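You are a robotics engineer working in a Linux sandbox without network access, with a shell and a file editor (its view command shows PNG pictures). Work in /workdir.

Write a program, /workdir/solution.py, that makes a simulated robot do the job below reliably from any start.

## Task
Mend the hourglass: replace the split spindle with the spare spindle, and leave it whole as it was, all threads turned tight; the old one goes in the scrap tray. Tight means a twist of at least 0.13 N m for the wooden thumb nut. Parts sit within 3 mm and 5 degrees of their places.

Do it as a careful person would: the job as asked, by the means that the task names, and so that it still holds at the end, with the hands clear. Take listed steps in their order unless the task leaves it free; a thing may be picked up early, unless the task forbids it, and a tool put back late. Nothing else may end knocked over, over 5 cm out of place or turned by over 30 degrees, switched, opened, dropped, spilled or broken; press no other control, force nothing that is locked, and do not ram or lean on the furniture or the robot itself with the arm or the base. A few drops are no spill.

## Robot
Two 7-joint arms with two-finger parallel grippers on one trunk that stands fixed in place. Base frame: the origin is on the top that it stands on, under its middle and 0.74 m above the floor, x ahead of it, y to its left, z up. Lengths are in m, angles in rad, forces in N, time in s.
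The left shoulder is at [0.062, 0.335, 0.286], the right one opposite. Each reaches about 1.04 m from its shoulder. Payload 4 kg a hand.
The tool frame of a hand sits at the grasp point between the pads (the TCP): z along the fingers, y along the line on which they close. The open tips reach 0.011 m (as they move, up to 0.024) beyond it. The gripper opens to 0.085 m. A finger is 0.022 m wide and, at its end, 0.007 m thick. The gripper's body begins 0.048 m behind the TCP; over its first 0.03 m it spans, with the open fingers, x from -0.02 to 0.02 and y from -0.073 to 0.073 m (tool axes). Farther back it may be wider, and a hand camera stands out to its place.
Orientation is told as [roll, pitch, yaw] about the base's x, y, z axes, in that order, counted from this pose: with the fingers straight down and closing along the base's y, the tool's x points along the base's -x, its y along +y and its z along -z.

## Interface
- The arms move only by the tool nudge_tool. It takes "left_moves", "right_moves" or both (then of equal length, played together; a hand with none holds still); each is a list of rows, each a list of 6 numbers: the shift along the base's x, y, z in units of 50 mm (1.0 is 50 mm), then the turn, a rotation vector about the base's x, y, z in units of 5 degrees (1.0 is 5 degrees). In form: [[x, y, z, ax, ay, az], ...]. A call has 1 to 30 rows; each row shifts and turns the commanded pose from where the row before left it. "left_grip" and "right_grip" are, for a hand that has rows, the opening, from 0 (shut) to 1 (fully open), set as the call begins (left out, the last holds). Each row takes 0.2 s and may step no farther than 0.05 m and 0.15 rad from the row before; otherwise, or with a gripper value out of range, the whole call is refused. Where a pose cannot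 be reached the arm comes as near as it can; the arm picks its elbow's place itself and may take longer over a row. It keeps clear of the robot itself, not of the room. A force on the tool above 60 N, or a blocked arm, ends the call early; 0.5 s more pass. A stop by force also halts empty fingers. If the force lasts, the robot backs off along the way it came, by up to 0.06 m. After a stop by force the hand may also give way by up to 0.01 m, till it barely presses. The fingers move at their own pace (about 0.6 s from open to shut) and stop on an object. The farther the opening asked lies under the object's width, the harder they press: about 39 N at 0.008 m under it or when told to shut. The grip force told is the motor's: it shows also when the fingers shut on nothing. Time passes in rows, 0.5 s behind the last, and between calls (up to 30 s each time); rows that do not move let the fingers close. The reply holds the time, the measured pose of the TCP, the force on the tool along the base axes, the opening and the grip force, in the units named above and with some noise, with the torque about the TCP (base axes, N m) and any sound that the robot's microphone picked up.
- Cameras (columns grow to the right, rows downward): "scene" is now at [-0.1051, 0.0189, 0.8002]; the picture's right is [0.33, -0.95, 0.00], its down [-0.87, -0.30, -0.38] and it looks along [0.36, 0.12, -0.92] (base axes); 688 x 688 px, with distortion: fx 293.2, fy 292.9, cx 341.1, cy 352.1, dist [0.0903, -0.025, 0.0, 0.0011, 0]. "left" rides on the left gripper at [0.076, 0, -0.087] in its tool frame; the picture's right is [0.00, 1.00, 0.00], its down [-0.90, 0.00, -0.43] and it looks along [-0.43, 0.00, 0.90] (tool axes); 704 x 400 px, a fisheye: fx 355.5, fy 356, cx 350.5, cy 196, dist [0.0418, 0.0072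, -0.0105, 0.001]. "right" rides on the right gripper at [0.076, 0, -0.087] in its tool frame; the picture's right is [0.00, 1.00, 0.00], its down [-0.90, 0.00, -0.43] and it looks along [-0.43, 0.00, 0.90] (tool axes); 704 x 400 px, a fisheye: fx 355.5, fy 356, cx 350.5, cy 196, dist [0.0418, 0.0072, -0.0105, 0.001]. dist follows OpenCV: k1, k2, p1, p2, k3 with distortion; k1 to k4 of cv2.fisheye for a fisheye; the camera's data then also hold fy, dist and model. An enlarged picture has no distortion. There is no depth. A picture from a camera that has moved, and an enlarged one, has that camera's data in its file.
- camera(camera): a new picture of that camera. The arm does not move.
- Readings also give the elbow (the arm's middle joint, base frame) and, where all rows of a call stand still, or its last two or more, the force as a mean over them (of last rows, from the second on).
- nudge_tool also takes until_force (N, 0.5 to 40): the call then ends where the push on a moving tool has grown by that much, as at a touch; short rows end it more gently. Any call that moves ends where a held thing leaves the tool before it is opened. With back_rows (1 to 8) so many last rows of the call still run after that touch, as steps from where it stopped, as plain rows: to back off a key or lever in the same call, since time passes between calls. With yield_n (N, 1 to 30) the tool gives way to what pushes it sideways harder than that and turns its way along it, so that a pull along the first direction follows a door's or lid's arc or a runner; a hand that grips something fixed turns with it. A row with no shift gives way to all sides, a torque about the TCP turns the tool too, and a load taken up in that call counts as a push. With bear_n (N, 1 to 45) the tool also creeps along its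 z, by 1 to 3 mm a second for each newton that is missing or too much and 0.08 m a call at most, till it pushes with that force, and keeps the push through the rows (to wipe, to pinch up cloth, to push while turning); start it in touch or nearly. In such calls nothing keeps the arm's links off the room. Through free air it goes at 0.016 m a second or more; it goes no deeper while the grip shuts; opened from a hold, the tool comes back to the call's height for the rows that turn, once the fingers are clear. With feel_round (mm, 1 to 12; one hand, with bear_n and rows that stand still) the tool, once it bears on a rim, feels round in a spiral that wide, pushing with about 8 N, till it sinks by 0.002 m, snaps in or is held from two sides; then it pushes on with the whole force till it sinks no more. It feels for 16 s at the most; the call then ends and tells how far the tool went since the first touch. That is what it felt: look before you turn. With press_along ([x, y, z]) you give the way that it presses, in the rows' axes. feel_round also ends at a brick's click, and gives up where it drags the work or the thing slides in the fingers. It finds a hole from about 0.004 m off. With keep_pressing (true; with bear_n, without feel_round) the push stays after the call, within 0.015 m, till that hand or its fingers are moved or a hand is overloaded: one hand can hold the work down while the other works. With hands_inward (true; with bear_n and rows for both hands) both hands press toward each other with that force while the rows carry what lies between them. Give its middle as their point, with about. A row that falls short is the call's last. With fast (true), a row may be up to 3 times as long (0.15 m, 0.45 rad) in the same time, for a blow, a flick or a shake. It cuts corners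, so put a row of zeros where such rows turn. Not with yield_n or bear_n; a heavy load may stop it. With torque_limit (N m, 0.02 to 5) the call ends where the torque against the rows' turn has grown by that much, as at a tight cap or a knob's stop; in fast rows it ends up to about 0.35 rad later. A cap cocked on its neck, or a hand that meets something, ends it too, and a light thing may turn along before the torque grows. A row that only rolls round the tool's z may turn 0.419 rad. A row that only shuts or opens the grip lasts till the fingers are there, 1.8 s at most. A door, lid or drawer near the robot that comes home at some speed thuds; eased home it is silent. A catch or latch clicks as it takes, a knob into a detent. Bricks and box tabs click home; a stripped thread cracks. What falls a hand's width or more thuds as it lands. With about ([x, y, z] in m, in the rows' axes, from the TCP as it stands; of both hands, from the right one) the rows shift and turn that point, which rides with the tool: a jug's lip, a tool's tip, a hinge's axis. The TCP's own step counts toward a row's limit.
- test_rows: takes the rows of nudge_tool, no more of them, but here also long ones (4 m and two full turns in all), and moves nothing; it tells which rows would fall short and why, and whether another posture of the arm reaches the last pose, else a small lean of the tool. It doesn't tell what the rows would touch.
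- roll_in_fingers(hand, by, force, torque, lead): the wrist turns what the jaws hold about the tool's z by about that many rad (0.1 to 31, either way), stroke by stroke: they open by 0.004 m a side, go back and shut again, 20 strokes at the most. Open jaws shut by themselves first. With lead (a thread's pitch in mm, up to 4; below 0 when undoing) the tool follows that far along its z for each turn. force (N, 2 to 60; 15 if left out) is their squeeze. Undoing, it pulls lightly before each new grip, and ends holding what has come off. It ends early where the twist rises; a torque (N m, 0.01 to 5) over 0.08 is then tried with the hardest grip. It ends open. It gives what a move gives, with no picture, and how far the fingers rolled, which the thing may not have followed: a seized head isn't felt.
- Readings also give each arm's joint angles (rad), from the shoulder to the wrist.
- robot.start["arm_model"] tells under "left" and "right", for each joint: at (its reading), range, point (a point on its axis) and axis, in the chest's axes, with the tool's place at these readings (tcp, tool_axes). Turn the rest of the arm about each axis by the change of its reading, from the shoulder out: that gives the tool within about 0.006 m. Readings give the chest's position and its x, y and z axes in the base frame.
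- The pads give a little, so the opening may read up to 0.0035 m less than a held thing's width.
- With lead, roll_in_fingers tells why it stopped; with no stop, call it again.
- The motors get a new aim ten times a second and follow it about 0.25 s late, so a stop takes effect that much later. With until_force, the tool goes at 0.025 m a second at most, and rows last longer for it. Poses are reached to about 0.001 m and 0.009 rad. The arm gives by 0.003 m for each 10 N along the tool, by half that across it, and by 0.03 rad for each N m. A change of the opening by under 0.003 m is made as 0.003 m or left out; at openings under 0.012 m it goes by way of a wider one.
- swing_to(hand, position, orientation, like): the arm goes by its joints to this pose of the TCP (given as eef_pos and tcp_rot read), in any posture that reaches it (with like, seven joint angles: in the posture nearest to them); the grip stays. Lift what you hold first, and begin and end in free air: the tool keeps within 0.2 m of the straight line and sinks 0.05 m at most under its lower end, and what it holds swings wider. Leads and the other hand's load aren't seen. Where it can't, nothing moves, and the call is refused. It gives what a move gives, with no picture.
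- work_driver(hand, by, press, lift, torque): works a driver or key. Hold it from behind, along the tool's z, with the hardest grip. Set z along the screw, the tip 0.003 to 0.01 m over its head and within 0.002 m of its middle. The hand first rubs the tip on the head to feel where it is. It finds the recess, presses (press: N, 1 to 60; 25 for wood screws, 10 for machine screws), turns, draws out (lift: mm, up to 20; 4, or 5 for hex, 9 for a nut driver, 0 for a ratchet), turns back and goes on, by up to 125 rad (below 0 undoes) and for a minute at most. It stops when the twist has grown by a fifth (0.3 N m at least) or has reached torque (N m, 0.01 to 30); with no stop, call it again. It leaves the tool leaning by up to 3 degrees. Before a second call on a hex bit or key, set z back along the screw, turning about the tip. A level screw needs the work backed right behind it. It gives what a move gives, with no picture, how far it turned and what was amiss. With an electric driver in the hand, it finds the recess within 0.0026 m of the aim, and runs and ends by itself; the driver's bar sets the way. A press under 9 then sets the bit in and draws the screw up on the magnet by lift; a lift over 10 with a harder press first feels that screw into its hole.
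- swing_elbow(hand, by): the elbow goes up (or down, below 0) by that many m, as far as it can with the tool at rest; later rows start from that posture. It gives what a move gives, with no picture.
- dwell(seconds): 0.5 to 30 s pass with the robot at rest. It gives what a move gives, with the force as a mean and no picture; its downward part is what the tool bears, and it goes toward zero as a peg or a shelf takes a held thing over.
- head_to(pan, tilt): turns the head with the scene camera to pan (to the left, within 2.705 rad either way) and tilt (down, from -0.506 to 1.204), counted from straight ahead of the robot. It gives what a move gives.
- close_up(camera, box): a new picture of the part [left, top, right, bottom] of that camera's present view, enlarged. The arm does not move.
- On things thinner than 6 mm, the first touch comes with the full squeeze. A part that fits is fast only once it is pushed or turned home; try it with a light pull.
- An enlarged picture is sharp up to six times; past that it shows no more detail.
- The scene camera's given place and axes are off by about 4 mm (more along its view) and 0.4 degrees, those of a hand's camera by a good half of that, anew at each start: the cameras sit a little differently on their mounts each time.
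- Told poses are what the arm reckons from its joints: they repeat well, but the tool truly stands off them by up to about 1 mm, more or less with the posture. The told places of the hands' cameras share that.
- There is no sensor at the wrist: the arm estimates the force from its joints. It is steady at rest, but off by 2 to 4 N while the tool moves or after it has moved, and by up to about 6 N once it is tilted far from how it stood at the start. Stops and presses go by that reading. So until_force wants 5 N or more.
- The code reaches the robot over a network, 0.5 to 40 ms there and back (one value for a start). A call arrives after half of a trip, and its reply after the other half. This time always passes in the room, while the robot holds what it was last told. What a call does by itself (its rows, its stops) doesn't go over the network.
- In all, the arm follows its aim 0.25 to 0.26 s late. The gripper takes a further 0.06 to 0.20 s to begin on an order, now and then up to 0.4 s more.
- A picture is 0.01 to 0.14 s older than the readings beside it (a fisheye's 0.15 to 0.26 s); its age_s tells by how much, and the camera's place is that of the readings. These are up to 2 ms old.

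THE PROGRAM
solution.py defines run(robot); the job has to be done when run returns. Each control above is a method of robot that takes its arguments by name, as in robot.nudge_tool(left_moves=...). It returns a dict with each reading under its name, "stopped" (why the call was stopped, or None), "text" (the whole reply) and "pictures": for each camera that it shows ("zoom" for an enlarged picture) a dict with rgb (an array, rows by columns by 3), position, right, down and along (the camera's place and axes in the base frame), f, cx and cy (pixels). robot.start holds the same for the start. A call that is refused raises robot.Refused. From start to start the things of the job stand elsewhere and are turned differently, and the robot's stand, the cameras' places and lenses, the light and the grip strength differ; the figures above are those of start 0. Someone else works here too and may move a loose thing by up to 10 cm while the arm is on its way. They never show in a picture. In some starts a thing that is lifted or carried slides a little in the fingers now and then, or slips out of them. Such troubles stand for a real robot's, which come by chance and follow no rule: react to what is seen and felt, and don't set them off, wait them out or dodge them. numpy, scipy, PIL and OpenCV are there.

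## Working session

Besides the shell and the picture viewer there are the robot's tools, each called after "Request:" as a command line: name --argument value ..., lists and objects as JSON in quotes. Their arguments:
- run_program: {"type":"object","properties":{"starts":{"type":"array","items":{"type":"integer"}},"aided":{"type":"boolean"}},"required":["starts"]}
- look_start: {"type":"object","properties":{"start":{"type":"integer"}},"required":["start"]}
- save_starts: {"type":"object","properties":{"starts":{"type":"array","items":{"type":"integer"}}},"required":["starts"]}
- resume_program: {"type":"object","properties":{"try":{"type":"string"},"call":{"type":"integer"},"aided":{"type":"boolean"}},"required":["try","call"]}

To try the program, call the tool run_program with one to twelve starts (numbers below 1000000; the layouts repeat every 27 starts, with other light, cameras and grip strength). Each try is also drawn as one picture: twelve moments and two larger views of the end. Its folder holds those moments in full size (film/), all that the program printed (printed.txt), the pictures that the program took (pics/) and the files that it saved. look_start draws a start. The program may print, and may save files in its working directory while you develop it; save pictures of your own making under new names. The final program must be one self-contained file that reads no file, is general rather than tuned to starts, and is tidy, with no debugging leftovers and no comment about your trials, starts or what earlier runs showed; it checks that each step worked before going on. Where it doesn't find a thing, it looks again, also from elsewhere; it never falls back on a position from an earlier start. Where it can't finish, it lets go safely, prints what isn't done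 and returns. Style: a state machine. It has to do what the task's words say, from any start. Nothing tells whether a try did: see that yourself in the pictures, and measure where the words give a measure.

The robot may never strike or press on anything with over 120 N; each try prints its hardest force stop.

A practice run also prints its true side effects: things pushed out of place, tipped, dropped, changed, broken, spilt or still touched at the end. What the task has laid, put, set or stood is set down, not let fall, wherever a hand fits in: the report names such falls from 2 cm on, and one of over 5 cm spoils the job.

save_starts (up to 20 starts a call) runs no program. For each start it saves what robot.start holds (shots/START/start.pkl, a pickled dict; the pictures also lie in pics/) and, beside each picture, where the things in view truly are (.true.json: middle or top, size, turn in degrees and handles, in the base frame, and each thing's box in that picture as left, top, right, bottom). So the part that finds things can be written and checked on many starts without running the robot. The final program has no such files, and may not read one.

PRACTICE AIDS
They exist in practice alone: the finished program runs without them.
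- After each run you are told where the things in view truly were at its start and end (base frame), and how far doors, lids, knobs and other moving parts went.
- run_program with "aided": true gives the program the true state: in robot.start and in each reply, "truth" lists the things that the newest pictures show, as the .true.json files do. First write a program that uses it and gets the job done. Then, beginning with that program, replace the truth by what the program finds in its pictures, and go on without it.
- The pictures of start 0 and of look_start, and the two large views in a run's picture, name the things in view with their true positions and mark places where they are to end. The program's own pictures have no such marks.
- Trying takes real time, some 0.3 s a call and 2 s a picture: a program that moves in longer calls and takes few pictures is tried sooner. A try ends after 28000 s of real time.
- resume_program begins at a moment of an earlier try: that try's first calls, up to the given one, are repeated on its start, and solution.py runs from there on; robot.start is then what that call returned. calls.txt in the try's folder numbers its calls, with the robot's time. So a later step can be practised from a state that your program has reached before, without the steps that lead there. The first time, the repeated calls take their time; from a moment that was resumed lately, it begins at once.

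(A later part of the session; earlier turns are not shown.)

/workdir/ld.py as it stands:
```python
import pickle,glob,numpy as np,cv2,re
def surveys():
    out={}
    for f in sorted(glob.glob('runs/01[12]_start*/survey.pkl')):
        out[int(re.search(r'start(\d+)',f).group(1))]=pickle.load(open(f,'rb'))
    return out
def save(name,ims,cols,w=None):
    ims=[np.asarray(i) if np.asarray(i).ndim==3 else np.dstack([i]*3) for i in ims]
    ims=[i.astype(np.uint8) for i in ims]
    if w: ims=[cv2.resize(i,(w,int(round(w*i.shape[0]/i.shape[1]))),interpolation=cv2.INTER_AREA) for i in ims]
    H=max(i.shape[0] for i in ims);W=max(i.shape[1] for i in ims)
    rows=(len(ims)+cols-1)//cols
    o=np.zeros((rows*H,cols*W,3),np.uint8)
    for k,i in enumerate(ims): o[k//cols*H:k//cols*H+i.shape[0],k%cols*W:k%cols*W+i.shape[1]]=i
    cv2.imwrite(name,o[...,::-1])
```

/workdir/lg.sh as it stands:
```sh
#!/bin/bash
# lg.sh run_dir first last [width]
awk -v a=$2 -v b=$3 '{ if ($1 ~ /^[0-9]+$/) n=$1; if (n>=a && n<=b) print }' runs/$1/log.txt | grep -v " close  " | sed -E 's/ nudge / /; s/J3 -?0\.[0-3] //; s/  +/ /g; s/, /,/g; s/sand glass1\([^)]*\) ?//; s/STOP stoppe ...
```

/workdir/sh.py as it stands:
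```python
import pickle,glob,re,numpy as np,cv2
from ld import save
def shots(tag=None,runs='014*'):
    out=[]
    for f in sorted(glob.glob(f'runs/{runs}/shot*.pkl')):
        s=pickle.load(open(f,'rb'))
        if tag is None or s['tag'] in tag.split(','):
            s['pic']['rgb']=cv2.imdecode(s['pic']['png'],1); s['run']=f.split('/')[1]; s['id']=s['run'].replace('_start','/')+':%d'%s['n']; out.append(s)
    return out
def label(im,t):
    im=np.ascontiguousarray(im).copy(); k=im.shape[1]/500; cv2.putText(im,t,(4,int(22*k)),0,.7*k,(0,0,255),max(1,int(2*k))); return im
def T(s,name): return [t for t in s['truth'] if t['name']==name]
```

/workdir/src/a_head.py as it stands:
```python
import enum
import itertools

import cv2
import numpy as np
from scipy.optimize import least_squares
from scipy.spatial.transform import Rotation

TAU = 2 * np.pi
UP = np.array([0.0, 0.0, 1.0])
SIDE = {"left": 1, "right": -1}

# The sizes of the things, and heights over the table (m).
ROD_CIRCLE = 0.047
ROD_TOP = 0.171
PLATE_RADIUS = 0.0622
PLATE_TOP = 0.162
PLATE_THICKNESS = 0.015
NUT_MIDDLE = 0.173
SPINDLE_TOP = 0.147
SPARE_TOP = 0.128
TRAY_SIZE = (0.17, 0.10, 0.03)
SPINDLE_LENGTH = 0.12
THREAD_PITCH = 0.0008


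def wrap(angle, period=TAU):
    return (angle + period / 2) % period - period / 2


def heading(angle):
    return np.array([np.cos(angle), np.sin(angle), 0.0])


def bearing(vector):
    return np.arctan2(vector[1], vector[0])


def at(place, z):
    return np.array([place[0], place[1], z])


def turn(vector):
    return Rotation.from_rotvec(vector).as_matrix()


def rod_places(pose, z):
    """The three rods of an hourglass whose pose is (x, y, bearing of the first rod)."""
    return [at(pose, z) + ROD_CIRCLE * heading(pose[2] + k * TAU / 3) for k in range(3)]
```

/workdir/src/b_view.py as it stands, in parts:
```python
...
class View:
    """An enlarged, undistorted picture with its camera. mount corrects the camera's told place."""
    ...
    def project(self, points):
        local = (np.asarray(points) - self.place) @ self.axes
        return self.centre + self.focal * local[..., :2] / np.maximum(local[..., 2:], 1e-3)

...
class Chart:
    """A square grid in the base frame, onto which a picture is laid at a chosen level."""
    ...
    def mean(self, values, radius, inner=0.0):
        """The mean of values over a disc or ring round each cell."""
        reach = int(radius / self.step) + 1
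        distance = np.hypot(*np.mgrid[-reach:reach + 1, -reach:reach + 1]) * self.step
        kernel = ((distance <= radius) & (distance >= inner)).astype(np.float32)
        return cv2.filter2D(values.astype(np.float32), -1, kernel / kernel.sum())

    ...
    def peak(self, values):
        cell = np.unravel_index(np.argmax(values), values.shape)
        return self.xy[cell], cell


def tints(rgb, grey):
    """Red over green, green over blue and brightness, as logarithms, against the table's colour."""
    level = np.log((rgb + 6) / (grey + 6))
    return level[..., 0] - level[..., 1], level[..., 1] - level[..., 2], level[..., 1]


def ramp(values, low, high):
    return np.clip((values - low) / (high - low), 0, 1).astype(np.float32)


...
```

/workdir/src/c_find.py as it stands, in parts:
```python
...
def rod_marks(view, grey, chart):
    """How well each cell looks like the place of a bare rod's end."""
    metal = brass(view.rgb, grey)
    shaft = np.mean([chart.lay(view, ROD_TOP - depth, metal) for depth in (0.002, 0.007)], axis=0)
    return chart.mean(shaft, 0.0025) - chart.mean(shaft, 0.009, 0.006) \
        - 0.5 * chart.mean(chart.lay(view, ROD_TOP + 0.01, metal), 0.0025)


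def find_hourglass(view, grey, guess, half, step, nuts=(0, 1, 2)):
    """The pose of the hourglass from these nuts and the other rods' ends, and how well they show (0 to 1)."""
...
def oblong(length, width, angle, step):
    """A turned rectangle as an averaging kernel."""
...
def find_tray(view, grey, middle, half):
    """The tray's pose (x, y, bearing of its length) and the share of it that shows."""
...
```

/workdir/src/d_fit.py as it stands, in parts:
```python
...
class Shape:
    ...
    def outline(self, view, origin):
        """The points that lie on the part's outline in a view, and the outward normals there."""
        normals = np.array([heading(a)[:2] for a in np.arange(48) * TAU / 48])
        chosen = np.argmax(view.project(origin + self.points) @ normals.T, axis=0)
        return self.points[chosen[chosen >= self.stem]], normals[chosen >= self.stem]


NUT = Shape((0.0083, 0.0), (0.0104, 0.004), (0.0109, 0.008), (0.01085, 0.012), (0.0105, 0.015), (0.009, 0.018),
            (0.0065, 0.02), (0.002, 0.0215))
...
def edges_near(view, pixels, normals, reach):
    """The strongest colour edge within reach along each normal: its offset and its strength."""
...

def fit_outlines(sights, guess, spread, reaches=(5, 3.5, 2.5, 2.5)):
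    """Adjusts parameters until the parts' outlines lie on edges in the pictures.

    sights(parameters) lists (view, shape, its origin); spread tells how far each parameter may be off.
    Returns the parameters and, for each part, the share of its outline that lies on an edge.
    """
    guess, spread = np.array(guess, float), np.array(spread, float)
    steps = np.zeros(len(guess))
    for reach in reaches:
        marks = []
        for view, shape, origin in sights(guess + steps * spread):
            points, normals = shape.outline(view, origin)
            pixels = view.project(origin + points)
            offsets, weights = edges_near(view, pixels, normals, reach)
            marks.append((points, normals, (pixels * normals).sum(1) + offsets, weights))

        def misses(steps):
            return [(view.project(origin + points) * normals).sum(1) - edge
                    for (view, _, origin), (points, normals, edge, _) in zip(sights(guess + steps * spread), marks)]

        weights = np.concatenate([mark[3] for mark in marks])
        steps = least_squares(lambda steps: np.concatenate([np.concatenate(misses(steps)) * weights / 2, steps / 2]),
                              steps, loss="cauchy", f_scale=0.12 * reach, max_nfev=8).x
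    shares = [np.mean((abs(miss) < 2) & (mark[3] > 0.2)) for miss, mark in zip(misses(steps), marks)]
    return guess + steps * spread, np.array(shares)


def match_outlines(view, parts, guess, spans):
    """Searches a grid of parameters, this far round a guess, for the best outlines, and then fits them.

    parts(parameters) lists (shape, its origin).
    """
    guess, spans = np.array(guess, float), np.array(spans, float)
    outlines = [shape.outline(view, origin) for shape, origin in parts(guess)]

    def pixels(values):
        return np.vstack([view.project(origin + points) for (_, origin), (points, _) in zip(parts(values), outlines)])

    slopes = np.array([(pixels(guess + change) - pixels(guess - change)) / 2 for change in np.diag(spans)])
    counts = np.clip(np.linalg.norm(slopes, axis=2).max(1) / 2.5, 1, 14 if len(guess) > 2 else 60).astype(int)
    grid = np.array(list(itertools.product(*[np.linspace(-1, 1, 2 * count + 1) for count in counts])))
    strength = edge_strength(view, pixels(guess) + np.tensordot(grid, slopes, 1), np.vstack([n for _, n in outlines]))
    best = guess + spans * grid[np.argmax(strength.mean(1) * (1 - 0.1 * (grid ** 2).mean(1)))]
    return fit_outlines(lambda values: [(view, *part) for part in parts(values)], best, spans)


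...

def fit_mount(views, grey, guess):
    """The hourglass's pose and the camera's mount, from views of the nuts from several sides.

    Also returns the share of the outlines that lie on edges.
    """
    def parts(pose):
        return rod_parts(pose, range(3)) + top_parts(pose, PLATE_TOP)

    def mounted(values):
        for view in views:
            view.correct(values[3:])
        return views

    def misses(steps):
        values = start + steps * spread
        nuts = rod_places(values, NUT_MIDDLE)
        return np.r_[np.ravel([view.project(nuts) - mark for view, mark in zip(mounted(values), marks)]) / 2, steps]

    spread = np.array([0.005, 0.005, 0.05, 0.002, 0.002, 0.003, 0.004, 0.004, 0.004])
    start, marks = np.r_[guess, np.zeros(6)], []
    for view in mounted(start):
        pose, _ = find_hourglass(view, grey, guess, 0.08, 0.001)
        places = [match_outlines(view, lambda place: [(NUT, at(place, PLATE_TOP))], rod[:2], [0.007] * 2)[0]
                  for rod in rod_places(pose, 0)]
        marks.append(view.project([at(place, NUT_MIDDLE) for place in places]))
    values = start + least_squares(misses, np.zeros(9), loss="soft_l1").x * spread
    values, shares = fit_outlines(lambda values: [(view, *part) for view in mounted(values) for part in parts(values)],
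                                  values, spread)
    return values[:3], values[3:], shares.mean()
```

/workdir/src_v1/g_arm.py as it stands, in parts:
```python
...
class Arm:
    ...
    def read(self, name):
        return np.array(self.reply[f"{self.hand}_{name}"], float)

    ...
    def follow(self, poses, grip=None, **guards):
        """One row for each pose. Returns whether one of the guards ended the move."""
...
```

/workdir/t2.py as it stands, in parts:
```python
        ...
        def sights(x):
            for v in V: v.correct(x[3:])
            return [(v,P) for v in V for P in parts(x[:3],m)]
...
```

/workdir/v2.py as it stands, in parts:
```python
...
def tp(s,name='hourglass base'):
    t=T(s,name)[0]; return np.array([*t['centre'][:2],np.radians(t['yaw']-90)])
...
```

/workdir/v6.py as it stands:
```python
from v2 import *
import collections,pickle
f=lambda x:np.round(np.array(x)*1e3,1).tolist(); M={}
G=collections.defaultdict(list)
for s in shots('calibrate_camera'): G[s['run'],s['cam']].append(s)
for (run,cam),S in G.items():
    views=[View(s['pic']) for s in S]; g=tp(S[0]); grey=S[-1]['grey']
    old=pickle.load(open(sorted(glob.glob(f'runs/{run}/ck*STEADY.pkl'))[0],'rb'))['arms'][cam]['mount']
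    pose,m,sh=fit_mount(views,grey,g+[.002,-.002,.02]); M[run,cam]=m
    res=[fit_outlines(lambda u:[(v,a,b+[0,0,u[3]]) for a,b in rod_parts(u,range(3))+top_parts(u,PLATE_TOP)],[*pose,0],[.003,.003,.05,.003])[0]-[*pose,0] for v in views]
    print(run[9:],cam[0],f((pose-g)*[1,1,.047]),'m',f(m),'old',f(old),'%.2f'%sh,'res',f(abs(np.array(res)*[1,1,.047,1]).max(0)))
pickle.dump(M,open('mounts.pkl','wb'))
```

```bash
cd /workdir
python3 - <<'E'
s=open('src/d_fit.py').read()
a=s.index('def fit_outlines'); b=s.index('def match_outlines')
s=s[:a]+'''def adjust(misses, steps, weights, scale):
    """Robust Gauss-Newton steps on parameters that count in units of their spread and are drawn toward zero."""
    for _ in range(4):
        miss = misses(steps)
        slopes = np.array([(misses(steps + change) - miss) * 100 for change in np.eye(len(steps)) / 100])
        pull = slopes * weights / (1 + (miss / scale) ** 2)
        steps = steps - np.linalg.solve(pull @ slopes.T + np.eye(len(steps)), pull @ miss + steps)
    return steps


def fit_outlines(sights, guess, spread, start=None):
    """Adjusts parameters until the parts' outlines lie on edges in the pictures.

    sights(parameters) lists (view, shape, its origin); spread tells how far each parameter may be off the guess.
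    Returns the parameters and, for each part, the share of its outline that lies on an edge.
    """
    def misses(steps):
        return [(view.project(origin + points) * normals).sum(1) - edge
                for (view, _, origin), (points, normals, edge, _) in zip(sights(guess + steps * spread), marks)]

    guess, spread = np.array(guess, float), np.array(spread, float)
    steps = np.zeros(len(guess)) if start is None else (start - guess) / spread
    for reach in (5, 3.5, 2.5, 2.5):
        marks = []
        for view, shape, origin in sights(guess + steps * spread):
            points, normals = shape.outline(view, origin)
            pixels = view.project(origin + points)
            offsets, weights = edges_near(view, pixels, normals, reach)
            marks.append((points, normals, (pixels * normals).sum(1) + offsets, weights))
        weights = np.concatenate([mark[3] for mark in marks])
        steps = adjust(lambda steps: np.concatenate(misses(steps)), steps, (weights / 2.5) ** 2, 0.35 * reach)
    shares = [np.mean((abs(miss) < 2) & (mark[3] > 0.2)) for miss, mark in zip(misses(steps), marks)]
    return guess + steps * spread, np.array(shares)


'''+s[b:]
a=s.index('    def misses(steps):\n        values = start')
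s=s[:a]+'''    def misses(steps):
        values = guess + steps * spread
        nuts = rod_places(values, NUT_MIDDLE)
        return np.ravel([view.project(nuts) - mark for view, mark in zip(mounted(values), marks)])

    spread = np.array([0.005, 0.005, 0.05, 0.002, 0.002, 0.003, 0.004, 0.004, 0.004])
    guess, marks = np.r_[pose, np.zeros(6)], []
    for view in mounted(guess):
        rough, _ = find_hourglass(view, grey, pose, 0.08, 0.001)
        places = [match_outlines(view, lambda place: [(NUT, at(place, PLATE_TOP))], rod[:2], [0.007] * 2)[0]
                  for rod in rod_places(rough, 0)]
        marks.append(view.project([at(place, NUT_MIDDLE) for place in places]))
    steps = adjust(misses, adjust(misses, np.zeros(9), 0.4, 30), 0.4, 3)
    values, shares = fit_outlines(lambda values: [(view, *part) for view in mounted(values) for part in parts(values)],
                                  guess, spread, guess + steps * spread)
    return values[:3], values[3:], shares.mean()
'''
s=s.replace("def fit_mount(views, grey, guess):","def fit_mount(views, grey, pose):")
open('src/d_fit.py','w').write(s)
s=open('src/a_head.py').read().replace("from scipy.optimize import least_squares\n","")
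open('src/a_head.py','w').write(s)
E
time python3 v6.py; python3 v4.py; grep -h -o "STOP [^|]*" runs/01[0-4]*/log.txt runs/0*/printed.txt 2>/dev/null | sed -E 's/[0-9.]+/N/g' | cut -c1-230 | sort | uniq -c | sort -rn | head
```

```text
0 l [1.4, 0.3, -0.1] m [0.1, 1.4, -3.7, -1.6, 0.4, -0.1] old [0.1, 1.4, -3.7, -1.8, 0.3, 1.1] 0.76 res [0.1, 0.1, 0.0, 0.2]
0 r [-1.1, 0.8, -0.2] m [-1.5, -0.2, -2.2, 0.9, -2.8, -0.8] old [-1.3, -0.2, -2.2, 1.4, -3.8, -0.3] 0.72 res [0.1, 0.2, 0.1, 0.4]
11 l [-2.3, 0.1, 0.4] m [0.9, -0.1, 4.1, -0.2, 1.0, -0.2] old [0.8, -0.1, 4.1, -0.2, 1.2, -1.5] 0.79 res [0.1, 0.1, 0.1, 0.3]
11 r [0.1, -0.2, 0.2] m [-2.2, -1.5, -0.6, 0.8, 1.5, 1.5] old [-2.0, -1.6, -0.6, 0.7, 0.4, 6.3] 0.78 res [0.1, 0.1, 0.1, 0.3]
14 l [-2.0, 0.9, -0.3] m [-0.9, 0.1, 3.9, -1.5, -0.9, 0.2] old [-0.6, 0.1, 3.9, -1.2, -2.7, 2.7] 0.79 res [0.1, 0.1, 0.1, 0.4]
14 r [-0.8, -0.7, -0.0] m [-1.0, -0.6, 0.4, -1.4, 2.3, 1.5] old [-1.2, -0.7, 0.4, -2.0, 3.8, 0.6] 0.80 res [0.1, 0.2, 0.0, 0.2]
15 l [-0.4, -1.5, -0.3] m [-0.3, 2.2, -5.5, 1.5, 4.1, 2.6] old [0.6, 2.4, -5.6, 2.3, -1.5, 18.6] 0.70 res [0.1, 0.2, 0.1, 0.3]
15 r [0.9, -0.5, -0.1] m [0.8, -2.0, 0.9, -2.1, 2.7, 1.0] old [1.3, -2.2, 1.0, -3.1, 0.3, 7.1] 0.78 res [0.1, 0.1, 0.1, 0.3]
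20 l [1.7, 0.6, 0.2] m [0.2, 0.1, 3.3, -5.5, -2.8, -1.8] old [-0.1, -0.2, 3.3, -7.2, -1.0, -6.9] 0.77 res [0.1, 0.2, 0.1, 0.1]
20 r [0.1, 0.1, 0.2] m [1.9, 0.3, 3.6, 1.6, 2.0, 0.2] old [1.9, 0.4, 3.6, 2.5, 2.1, 0.5] 0.75 res [0.1, 0.1, 0.1, 0.4]
23 l [-1.2, 1.0, -0.2] m [-0.2, 0.7, -1.8, 3.8, 3.2, 2.3] old [1.1, 1.0, -1.8, 5.5, -4.4, 18.1] 0.83 res [0.1, 0.2, 0.0, 0.1]
23 r [-0.3, -0.9, -0.0] m [-0.7, -2.5, -1.0, 1.2, -2.9, -1.4] old [-0.5, -2.5, -0.9, 1.2, -4.2, -2.2] 0.75 res [0.1, 0.2, 0.0, 0.4]
26 l [-1.4, -0.9, 0.0] m [-0.6, -1.8, 0.7, -3.7, 2.1, 0.6] old [-0.8, -2.1, 0.7, -5.1, 3.5, -1.1] 0.75 res [0.1, 0.2, 0.1, 0.5]
26 r [0.4, 0.5, -0.1] m [0.0, -0.3, -2.1, 2.4, 0.2, 0.1] old [0.1, -0.2, -2.1, 2.9, 0.1, 0.7] 0.70 res [0.1, 0.1, 0.1, 0.3]
3 l [0.3, 1.7, -0.1] m [0.5, -2.2, 1.7, -1.3, 1.1, -0.2] old [-0.5, -2.6, 1.8, -3.6, 6.9, -14.8] 0.81 res [0.1, 0.1, 0.0, 0.3]
3 r [-1.1, 0.5, -0.1] m [-2.0, 1.1, 2.2, -3.2, 2.6, 2.0] old [-2.3, 1.0, 2.3, -3.9, 4.3, 1.0] 0.81 res [0.2, 0.1, 0.0, 0.1]
014/11:178 split (0, np.float32(0.29860374))
014/11:183 split (0, np.float32(0.15078032))
014/20:178 split (0, np.float32(0.26502973))
014/20:184 split (0, np.float32(0.21115796))
014/23:178 split (0, np.float32(0.2827897))
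014/23:184 split (2, np.float32(0.0031677112))
014/11:217 spare 0.68 [-4.0, -2.0] [-2.6, -0.4] [0.92 0.9  1.  ] -0.2
014/20:218 spare 0.67 [-5.0, -2.0] [-0.5, 0.2] [0.79 0.77 0.73] -0.7
014/23:218 spare 0.68 [4.0, -1.0] [-1.4, 1.2] [0.85 0.81 0.85] -1.1
014/11:226 foot [-3.6, -0.6] vs tcp [-6.0, -1.2] [0.91] rod [-3.2, -1.2] [0.96]
014/11:233 foot [-3.7, -1.0] vs tcp [-5.7, -1.3] [0.96] rod [0.5, -0.1] [0.52]
014/20:228 foot [-0.4, 0.3] vs tcp [-0.6, 1.0] [0.78] rod [0.2, -0.3] [0.6]
014/20:234 foot [-0.6, 0.8] vs tcp [-1.0, 1.0] [0.83] rod [0.6, -4.2] [0.6]
014/23:228 foot [-1.6, -0.1] vs tcp [0.7, -1.0] [0.96] rod [-0.9, 0.8] [0.96]
014/23:234 foot [-0.9, -0.0] vs tcp [0.6, -0.8] [0.83] rod [-1.5, -3.4] [0.58]
014/11:158 bare_top z0.162  [-0.3, -0.4] [0.81 0.71] yaw -0.2 [-0.4, -0.4] 0.1 [0.9 0.7 0.8 0.2 0.5 0.5 0.7 0.7]
014/11:167 held_top z0.162  [0.5, -0.4] [0.73] yaw 0.1 [0.4, -0.6] 0.1 [0.6 0.8 0.3 0.6 0.4 0.7 0.4]
014/11:170 held_top z0.192  [0.2, 0.3] [0.77] yaw -0.1 [0.2, 0.1] -0.1 [0.6 0.8 0.6 0.8 0.6 0.8 1. ]
014/20:158 bare_top z0.162  [0.1, 0.6] [0.75 0.75] yaw -0.1 [0.1, 0.6] -0.1 [0.8 0.7 0.8 0.5 0.5 0.6 0.8 0.3]
014/20:167 held_top z0.162  [-1.5, -5.6] [0.52] yaw -3.8 [-1.5, -5.5] -3.8 [0.5 0.4 0.6 0.6 0.4 0.3 0.4]
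014/20:170 held_top z0.192  [0.2, -0.3] [0.52] yaw -3.0 [0.3, -0.2] -3.2 [0.4 0.2 0.2 0.6 0.5 0.2 0.4]
014/20:252 bare_top z0.015 lying 0.17 [-6.0, -0.0] [-0.1, 0.7] [0.79 0.79] yaw -0.8 [-0.1, 0.7] -0.7 [0.8 0.6 0.8 0.8 0.6 0.7 0.7 1. ]
014/20:262 held_top z0.208  [-0.9, 1.1] [0.67] yaw -0.8 [-0.8, 1.1] -0.6 [0.8 0.6 0.6 0.6 0.7 0.5 0.9]
014/20:268 held_top z0.190  [-0.8, 0.6] [0.73] yaw -2.2 [-0.8, 0.7] -2.1 [0.6 0.2 0.3 0.6 0.4 0.4 0.3]
014/20:274 bare_top z0.162  [-0.5, -0.1] [0.81 0.71] yaw -0.2 [-0.5, -0.1] -0.2 [0.8 0.7 0.7 0.4 0.5 0.6 0.8 0.4]
014/23:159 bare_top z0.162  [-0.6, -0.3] [0.9  0.65] yaw -0.4 [-0.6, -0.3] -0.3 [0.7 0.6 0.7 0.5 0.8 0.5 0.4 0.8]
014/23:167 held_top z0.162  [-0.8, -0.1] [0.6] yaw -0.4 [-0.9, -0.2] -0.4 [0.6 0.8 0.6 0.7 0.4 0.2 0.2]
014/23:170 held_top z0.192  [-0.6, -0.4] [0.67] yaw -0.4 [-0.6, -0.4] -0.4 [0.7 0.8 0.7 0.8 0.6 0.2 0.2]
014/23:253 bare_top z0.015 lying 0.19 [-8.0, 0.0] [-0.0, -1.0] [0.77 0.6 ] yaw -0.0 [-0.1, -1.0] -0.0 [0.8 0.6 0.8 0.8 0.8 0.9 0.7 0.9]
014/23:262 held_top z0.208  [-0.2, -0.3] [0.58] yaw 0.4 [-0.2, -0.3] 0.5 [0.6 0.9 0.8 0.8 0.6 0.2 0.3]
014/23:269 held_top z0.190  [-0.3, -0.5] [0.58] yaw 0.4 [-0.3, -0.4] 0.4 [0.6 0.8 0.6 0.8 0.8 0.3 0.3]
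014/23:275 bare_top z0.162  [-0.8, -0.6] [0.81 0.69] yaw -0.2 [-0.8, -0.6] -0.4 [0.8 0.7 0.7 0.4 0.9 0.3 0.5 0.5]
     21 STOP stopped in row N (right hand): the force on the tool changed by as much as was asked; the commanded pose now lies on the row's line, as far along as the tool got ["stopped in row N (right hand): the force on the tool changed 
     16 STOP stopped in row N (right hand): the torque grew by the amount asked; the commanded pose is now the measured one ['stopped in row N (right hand): the torque grew by the amount asked; the commanded pose is now the measured one']
      2 STOP stopped in row N (left hand): the force on the tool changed by as much as was asked; the commanded pose now lies on the row's line, as far along as the tool got ["stopped in row N (left hand): the force on the tool changed by
      1 STOP the twist at the wrist rose to the torque asked for ['fingers rolled: N', 'strokes: N', 'stopped: the twist at the wrist rose to the torque asked for'] 
real	0m16.466s
user	0m15.718s
sys	0m0.452s
```

```bash
cd /workdir; cat > v7.py <<'E'
from v2 import *
ims=[label(s['pic']['rgb'],s['id']+s['tag']) for s in shots('scrap')+shots('screw_on')]
S=shots(None,'014_start20'); print([(s['n'],s['tag']) for s in S])
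ims=[label(s['pic']['rgb'],s['id']+s['tag']) for s in shots() if s['id'] in ('014/20:206','014/11:205','014/23:206','014/11:206','014/20:207','014/23:207','014/20:167','014/20:262') or (s['run']=='014_start20' and 284<s['n']<300)]
save('pics/a.png',ims,4,380)
E
python3 v7.py
```

```text
[(6, 'survey'), (10, 'calibrate_camera'), (13, 'calibrate_camera'), (16, 'calibrate_camera'), (19, 'calibrate_camera'), (25, 'calibrate_camera'), (28, 'calibrate_camera'), (31, 'calibrate_camera'), (34, 'calibrate_camera'), (44, 'see_nut'), (76, 'see_nut'), (81, 'see_nut'), (112, 'see_nut'), (117, 'see_nut'), (148, 'see_nut'), (158, 'see_bare_top'), (167, 'see_held_top'), (170, 'see_held_top'), (178, 'see_rods'), (184, 'see_rods'), (193, 'see_held_spindle'), (207, 'see_held_spindle'), (213, 'see_rods'), (218, 'see_spare'), (228, 'see_held_spindle'), (234, 'see_held_spindle'), (242, 'see_rods'), (247, 'see_rods'), (252, 'see_bare_top'), (262, 'see_held_top'), (268, 'see_held_top'), (274, 'see_bare_top'), (284, 'see_rod_end'), (289, 'see_nut'), (299, 'see_nut'), (335, 'see_nut'), (340, 'see_rod_end'), (345, 'see_nut'), (354, 'see_nut'), (388, 'see_nut'), (393, 'see_rod_end'), (398, 'see_nut'), (407, 'see_nut'), (443, 'see_nut')]
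```

View /workdir/pics/a.png

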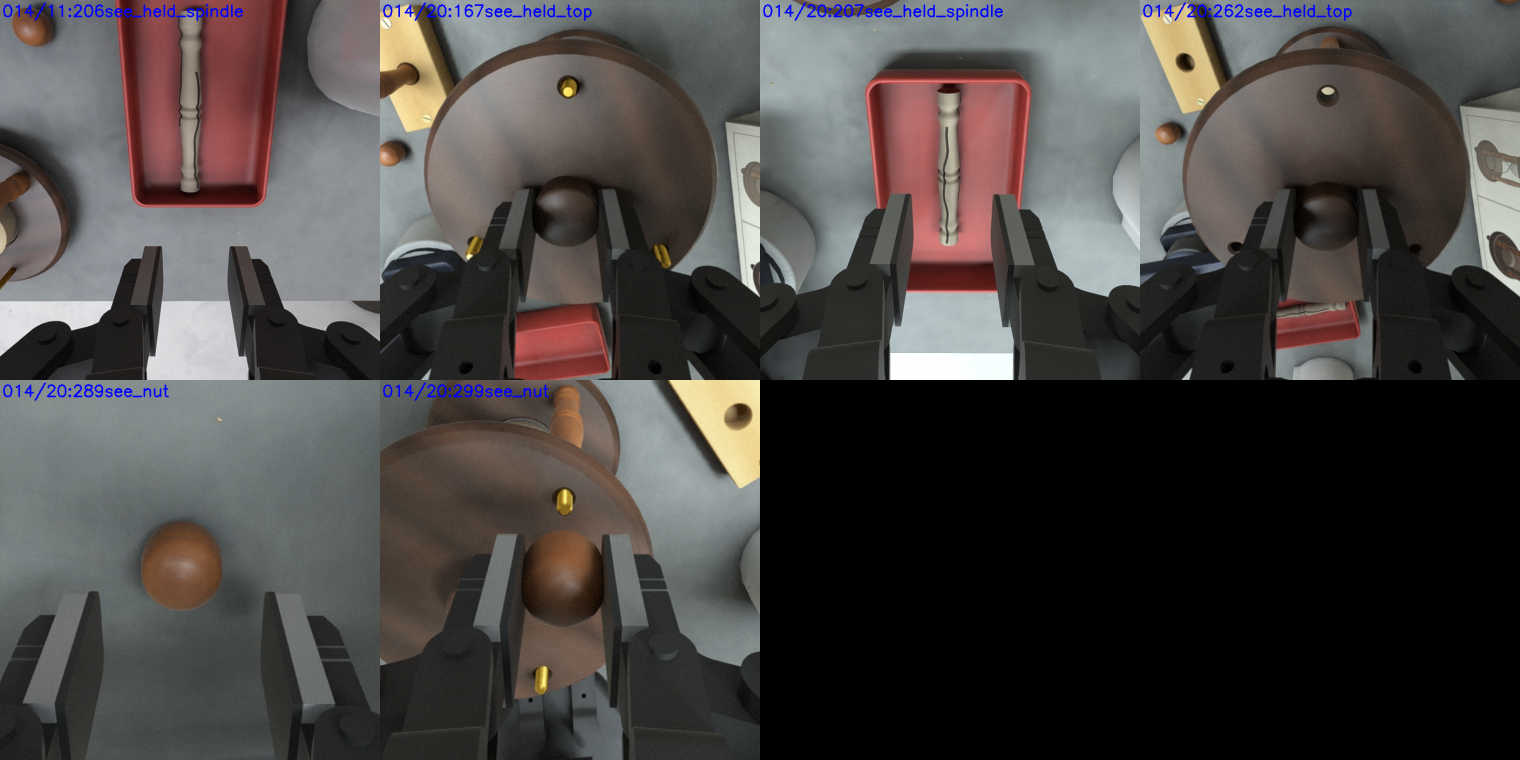

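```bash
cd /workdir; ./lg.sh 014_start20 380 388 260; grep -n "roll_" runs/0*/log.txt | cut -c1-300; grep -n "roll_in" t*.py lib0.py | head -5; cat > v7.py <<'E'
from v2 import *
f=lambda x:np.round(np.array(x)*1e3,1).tolist()
for s in shots():
    P=s.get('place')
    if s['tag']=='see_nut' and s['gap']<.023:
        v=View(s['pic'],s['mount']); g=tp(s); r=min(rod_places(g,ROD_TOP),key=lambda r:np.hypot(*(r-P)[:2]))
        c=min((t['centre'] for t in T(s,'wooden thumb nut')),key=lambda c:np.hypot(c[0]-P[0],c[1]-P[1]))
        q,sh=match_outlines(v,lambda p:[(NUT,at(p,P[2]-.027))],P[:2],[.005]*2)
        ch=Chart(r,.02,.0005); m=rod_marks(v,s['grey'],ch); pl,cell=ch.peak(m)
        e,s2=match_outlines(v,lambda p:[(ROD_END,at(p,ROD_TOP))],pl,[.003]*2)
        print(s['id'],'nut',f(q-c[:2]),'tcp',f(q-P[:2]),'z',f(c[2]-.011-P[2]),sh.round(2),'rod %.2f'%m[cell],f(pl-r[:2]),f(e-r[:2]),s2.round(2))
    if s['tag']=='see_held_spindle' and s['gap']>.02:
        v=View(s['pic'],s['mount']); t=T(s,'scrap tray')[0]; p,sh=find_tray(v,s['grey'],t['centre'],.15)
        red,yellow,_=tints(v.rgb,s['grey']); ch=Chart(p,.1,.002); paint=ch.lay(v,.01,1-ramp(red-yellow,.25,.4))
        k=oblong(.14,.07,p[2],.002); print(s['id'],'tray',f(p[:2]-t['centre'][:2]),np.degrees(p[2]),t['yaw'],sh,cv2.filter2D(paint,-1,k)[50,50])
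    if s['tag']=='see_held_spindle' and s['gap']<.02 and P[2]>.3 and s['n']>215:
        v=View(s['pic'],s['mount']); g=tp(s); r=min(rod_places(g,ROD_TOP),key=lambda r:np.hypot(*(r-P)[:2]))
        ch=Chart(r,.02,.0005); m=rod_marks(v,s['grey'],ch); pl,cell=ch.peak(m)
        e,s2=match_outlines(v,lambda p:[(ROD_END,at(p,ROD_TOP))],pl,[.003]*2)
        print(s['id'],'rod %.2f'%m[cell],f(pl-r[:2]),f(e-r[:2]),s2.round(2))
E
python3 v7.py
```

```text
380 r n30 [198.0,94.0,192.0] r[99.1] F[1.5,-0.5,-0.8] Tz-0.16 g21.6/19 J3 -1.8 tl=0.12 STOP7 torque | nut3(198,95,173 y-147 t0)
381 r n30 [196.7,93.6,191.4] r[-0.4,-0.1,133.1] F[1.6,-1.6,-1.0] Tz0.0 g32.0/0 J3 -2.1
382 r n30 [197.2,93.9,190.7] r[37.5] F[2.7,1.0,-0.2] Tz-0.2 g21.3/18 J3 -1.6 tl=0.12 STOP12 torque | base1(165,129,86 y-77 t0) cherry2(179,174,87 y-67 t0) spare1(120,118,87 y-99 t0) nut1(120,118,174 y107 t0) nut3(198,94,173 y129 t0)
383 r n27 [197.3,94.0,189.3] r[132.7] F[0.6,-2.7,-0.6] Tz0.06 g32.5/0 J3 -2.1 | base1(166,129,86 y-77 t0) spare1(120,118,87 y-100 t0) top1(166,129,163 y-77 t0) nut1(120,119,174 y107 t0) nut3(198,95,173 y129 t0)
384 roll_ r n0 [196.7,93.2,189.2] r[92.7] F[2.4,0.1,-0.6] Tz-0.08 g32.8/0 J3 -1.9 STOP the twist at the wrist rose to the torque asked for ['fingers rolled: 0.663','strokes: 2','stopped: the twist at the wrist rose to the torque asked for'] | base1(165,129,86 
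385 r n2 [196.8,93.2,189.1] r[92.7] F[2.6,0.1,-0.5] Tz-0.11 g35.9/0 J3 -1.9
386 r n3 [196.7,93.6,225.5] r[92.7] F[0.2,-0.7,-2.5] Tz0.07 g35.9/0 J3 -1.9
387 r n1 [196.5,93.7,225.3] r[92.7] F[0.2,-0.9,-2.6] Tz0.05 g35.9/0 J3 -1.9
 > see_nut [196.9,94.7,162.0]
== screw_on 388
runs/014_start20/log.txt:441:384 t1135 roll_ r n0 [196.7, 93.2, 189.2] r[0.0, 0.0, 92.7] F[2.4, 0.1, -0.6] Tz-0.08 g32.8/0 J3 -1.9 STOP the twist at the wrist rose to the torque asked for ['fingers rolled: 0.663', 'strokes: 2', 'stopped: the twist at the wrist rose to the torque asked for'] | base1(Traceback (most recent call last):
  File "/workdir/v7.py", line 13, in <module>
    v=View(s['pic'],s['mount']); t=T(s,'scrap tray')[0]; p,sh=find_tray(v,s['grey'],t['centre'],.15)
                                                                                    ~^^^^^^^^^^
KeyError: 'centre'
```

```bash
cd /workdir; sed -i "s/t=T(s,'scrap tray')\[0\];/t=T(s,'scrap tray')[0]; t['centre']=t['top'];/" v7.py; python3 v7.py; python3 - <<'E'
import pickle
from sh import *
s=shots(None,'014_start20')[20]; print(s['n'],s['truth'])
E
```

```text
014/11:206 tray [19.5, 0.0] 0.0 180.0 0.67839754 0.1818961
014/11:226 rod 0.88 [-3.0, -1.0] [-3.2, -1.2] [0.92]
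014/20:207 tray [4.5, 0.0] 0.0 0.0 0.70349675 0.22574957
014/20:228 rod 0.77 [1.5, 0.0] [0.0, -0.1] [0.68]
014/20:299 nut [-0.6, 0.4] tcp [-0.9, 0.0] z -26.6 [0.6] rod 0.89 [-1.0, 0.0] [-0.9, -0.1] [0.84]
014/20:354 nut [-0.3, 0.1] tcp [-0.3, 0.7] z -27.2 [0.71] rod 0.94 [-1.0, 0.5] [-0.6, 0.7] [0.84]
014/20:407 nut [0.0, 0.1] tcp [-0.4, 0.3] z -27.1 [0.65] rod 0.89 [0.5, 0.5] [0.7, 0.6] [0.88]
014/23:208 tray [3.0, 0.0] 150.0 153.0 0.70189416 0.25232965
014/23:228 rod 0.86 [-1.0, 0.5] [-0.9, 0.8] [1.]
193 [{'name': 'hourglass base', 'centre': [0.17, 0.131, 0.086], 'size': [0.123, 0.123, 0.171], 'yaw': -73.0, 'tilt': 0, 'foot_top_z': [0.0, 0.171]}, {'name': 'sand glass', 'centre': [0.17, 0.131, 0.087], 'size': [0.052, 0.052, 0.127], 'yaw': -73.0, 'tilt': 0, 'foot_top_z': [0.023, 0.15]}, {'name': 'cherry spindle', 'centre': [0.204, 0.099, 0.087], 'size': [0.014, 0.015, 0.12], 'yaw': -74.0, 'tilt': 0, 'foot_top_z': [0.027, 0.147]}, {'name': 'cherry spindle', 'centre': [0.18, 0.176, 0.087], 'size': [0.014, 0.015, 0.12], 'yaw': -68.0, 'tilt': 0, 'foot_top_z': [0.027, 0.147]}, {'name': 'spare spindle', 'centre': [0.048, 0.19, 0.068], 'size': [0.014, 0.015, 0.12], 'yaw': -90.0, 'tilt': 0, 'foot_top_z': [0.008, 0.128]}, {'name': 'hourglass top', 'centre': [0.235, -0.1, 0.016], 'size': [0.123, 0.123, 0.031], 'yaw': -69.0, 'tilt': 0, 'foot_top_z': [0.0, 0.031]}, {'name': 'wooden thumb nut', 'centre': [0.222, 0.006, 0.011], 'size': [0.021, 0.022, 0.022], 'yaw': 93.0, 'tilt': 0, 'foot_top_z': [0.0, 0.022]}, {'name': 'wooden thumb nut', 'centre': [0.343, 0.186, 0.011], 'size': [0.021, 0.022, 0.022], 'yaw': -112.0, 'tilt': 0, 'foot_top_z': [0.0, 0.022]}, {'name': 'wooden thumb nut', 'centre': [-0.006, 0.126, 0.011], 'size': [0.021, 0.022, 0.022], 'yaw': 6.0, 'tilt': 0, 'foot_top_z':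 [0.0, 0.022]}, {'name': 'split spindle', 'centre': [0.126, 0.117, 0.252], 'size': [0.014, 0.015, 0.12], 'yaw': -73.0, 'tilt': 1, 'foot_top_z': [0.192, 0.312]}, {'name': 'scrap tray', 'top': [0.058, -0.16, 0.004], 'size': [0.164, 0.094], 'yaw': 0.0}, {'name': 'scrap tray', 'centre': [0.058, -0.16, 0.015], 'size': [0.17, 0.1, 0.03], 'yaw': 0.0, 'tilt': 0, 'foot_top_z': [0.0, 0.03]}, {'name': 'hourglass leaflet', 'centre': [0.411, -0.112, 0.133], 'size': [0.42, 0.193, 0.265], 'yaw': -85.0, 'tilt': 0, 'foot_top_z': [0.0, 0.265]}]
```

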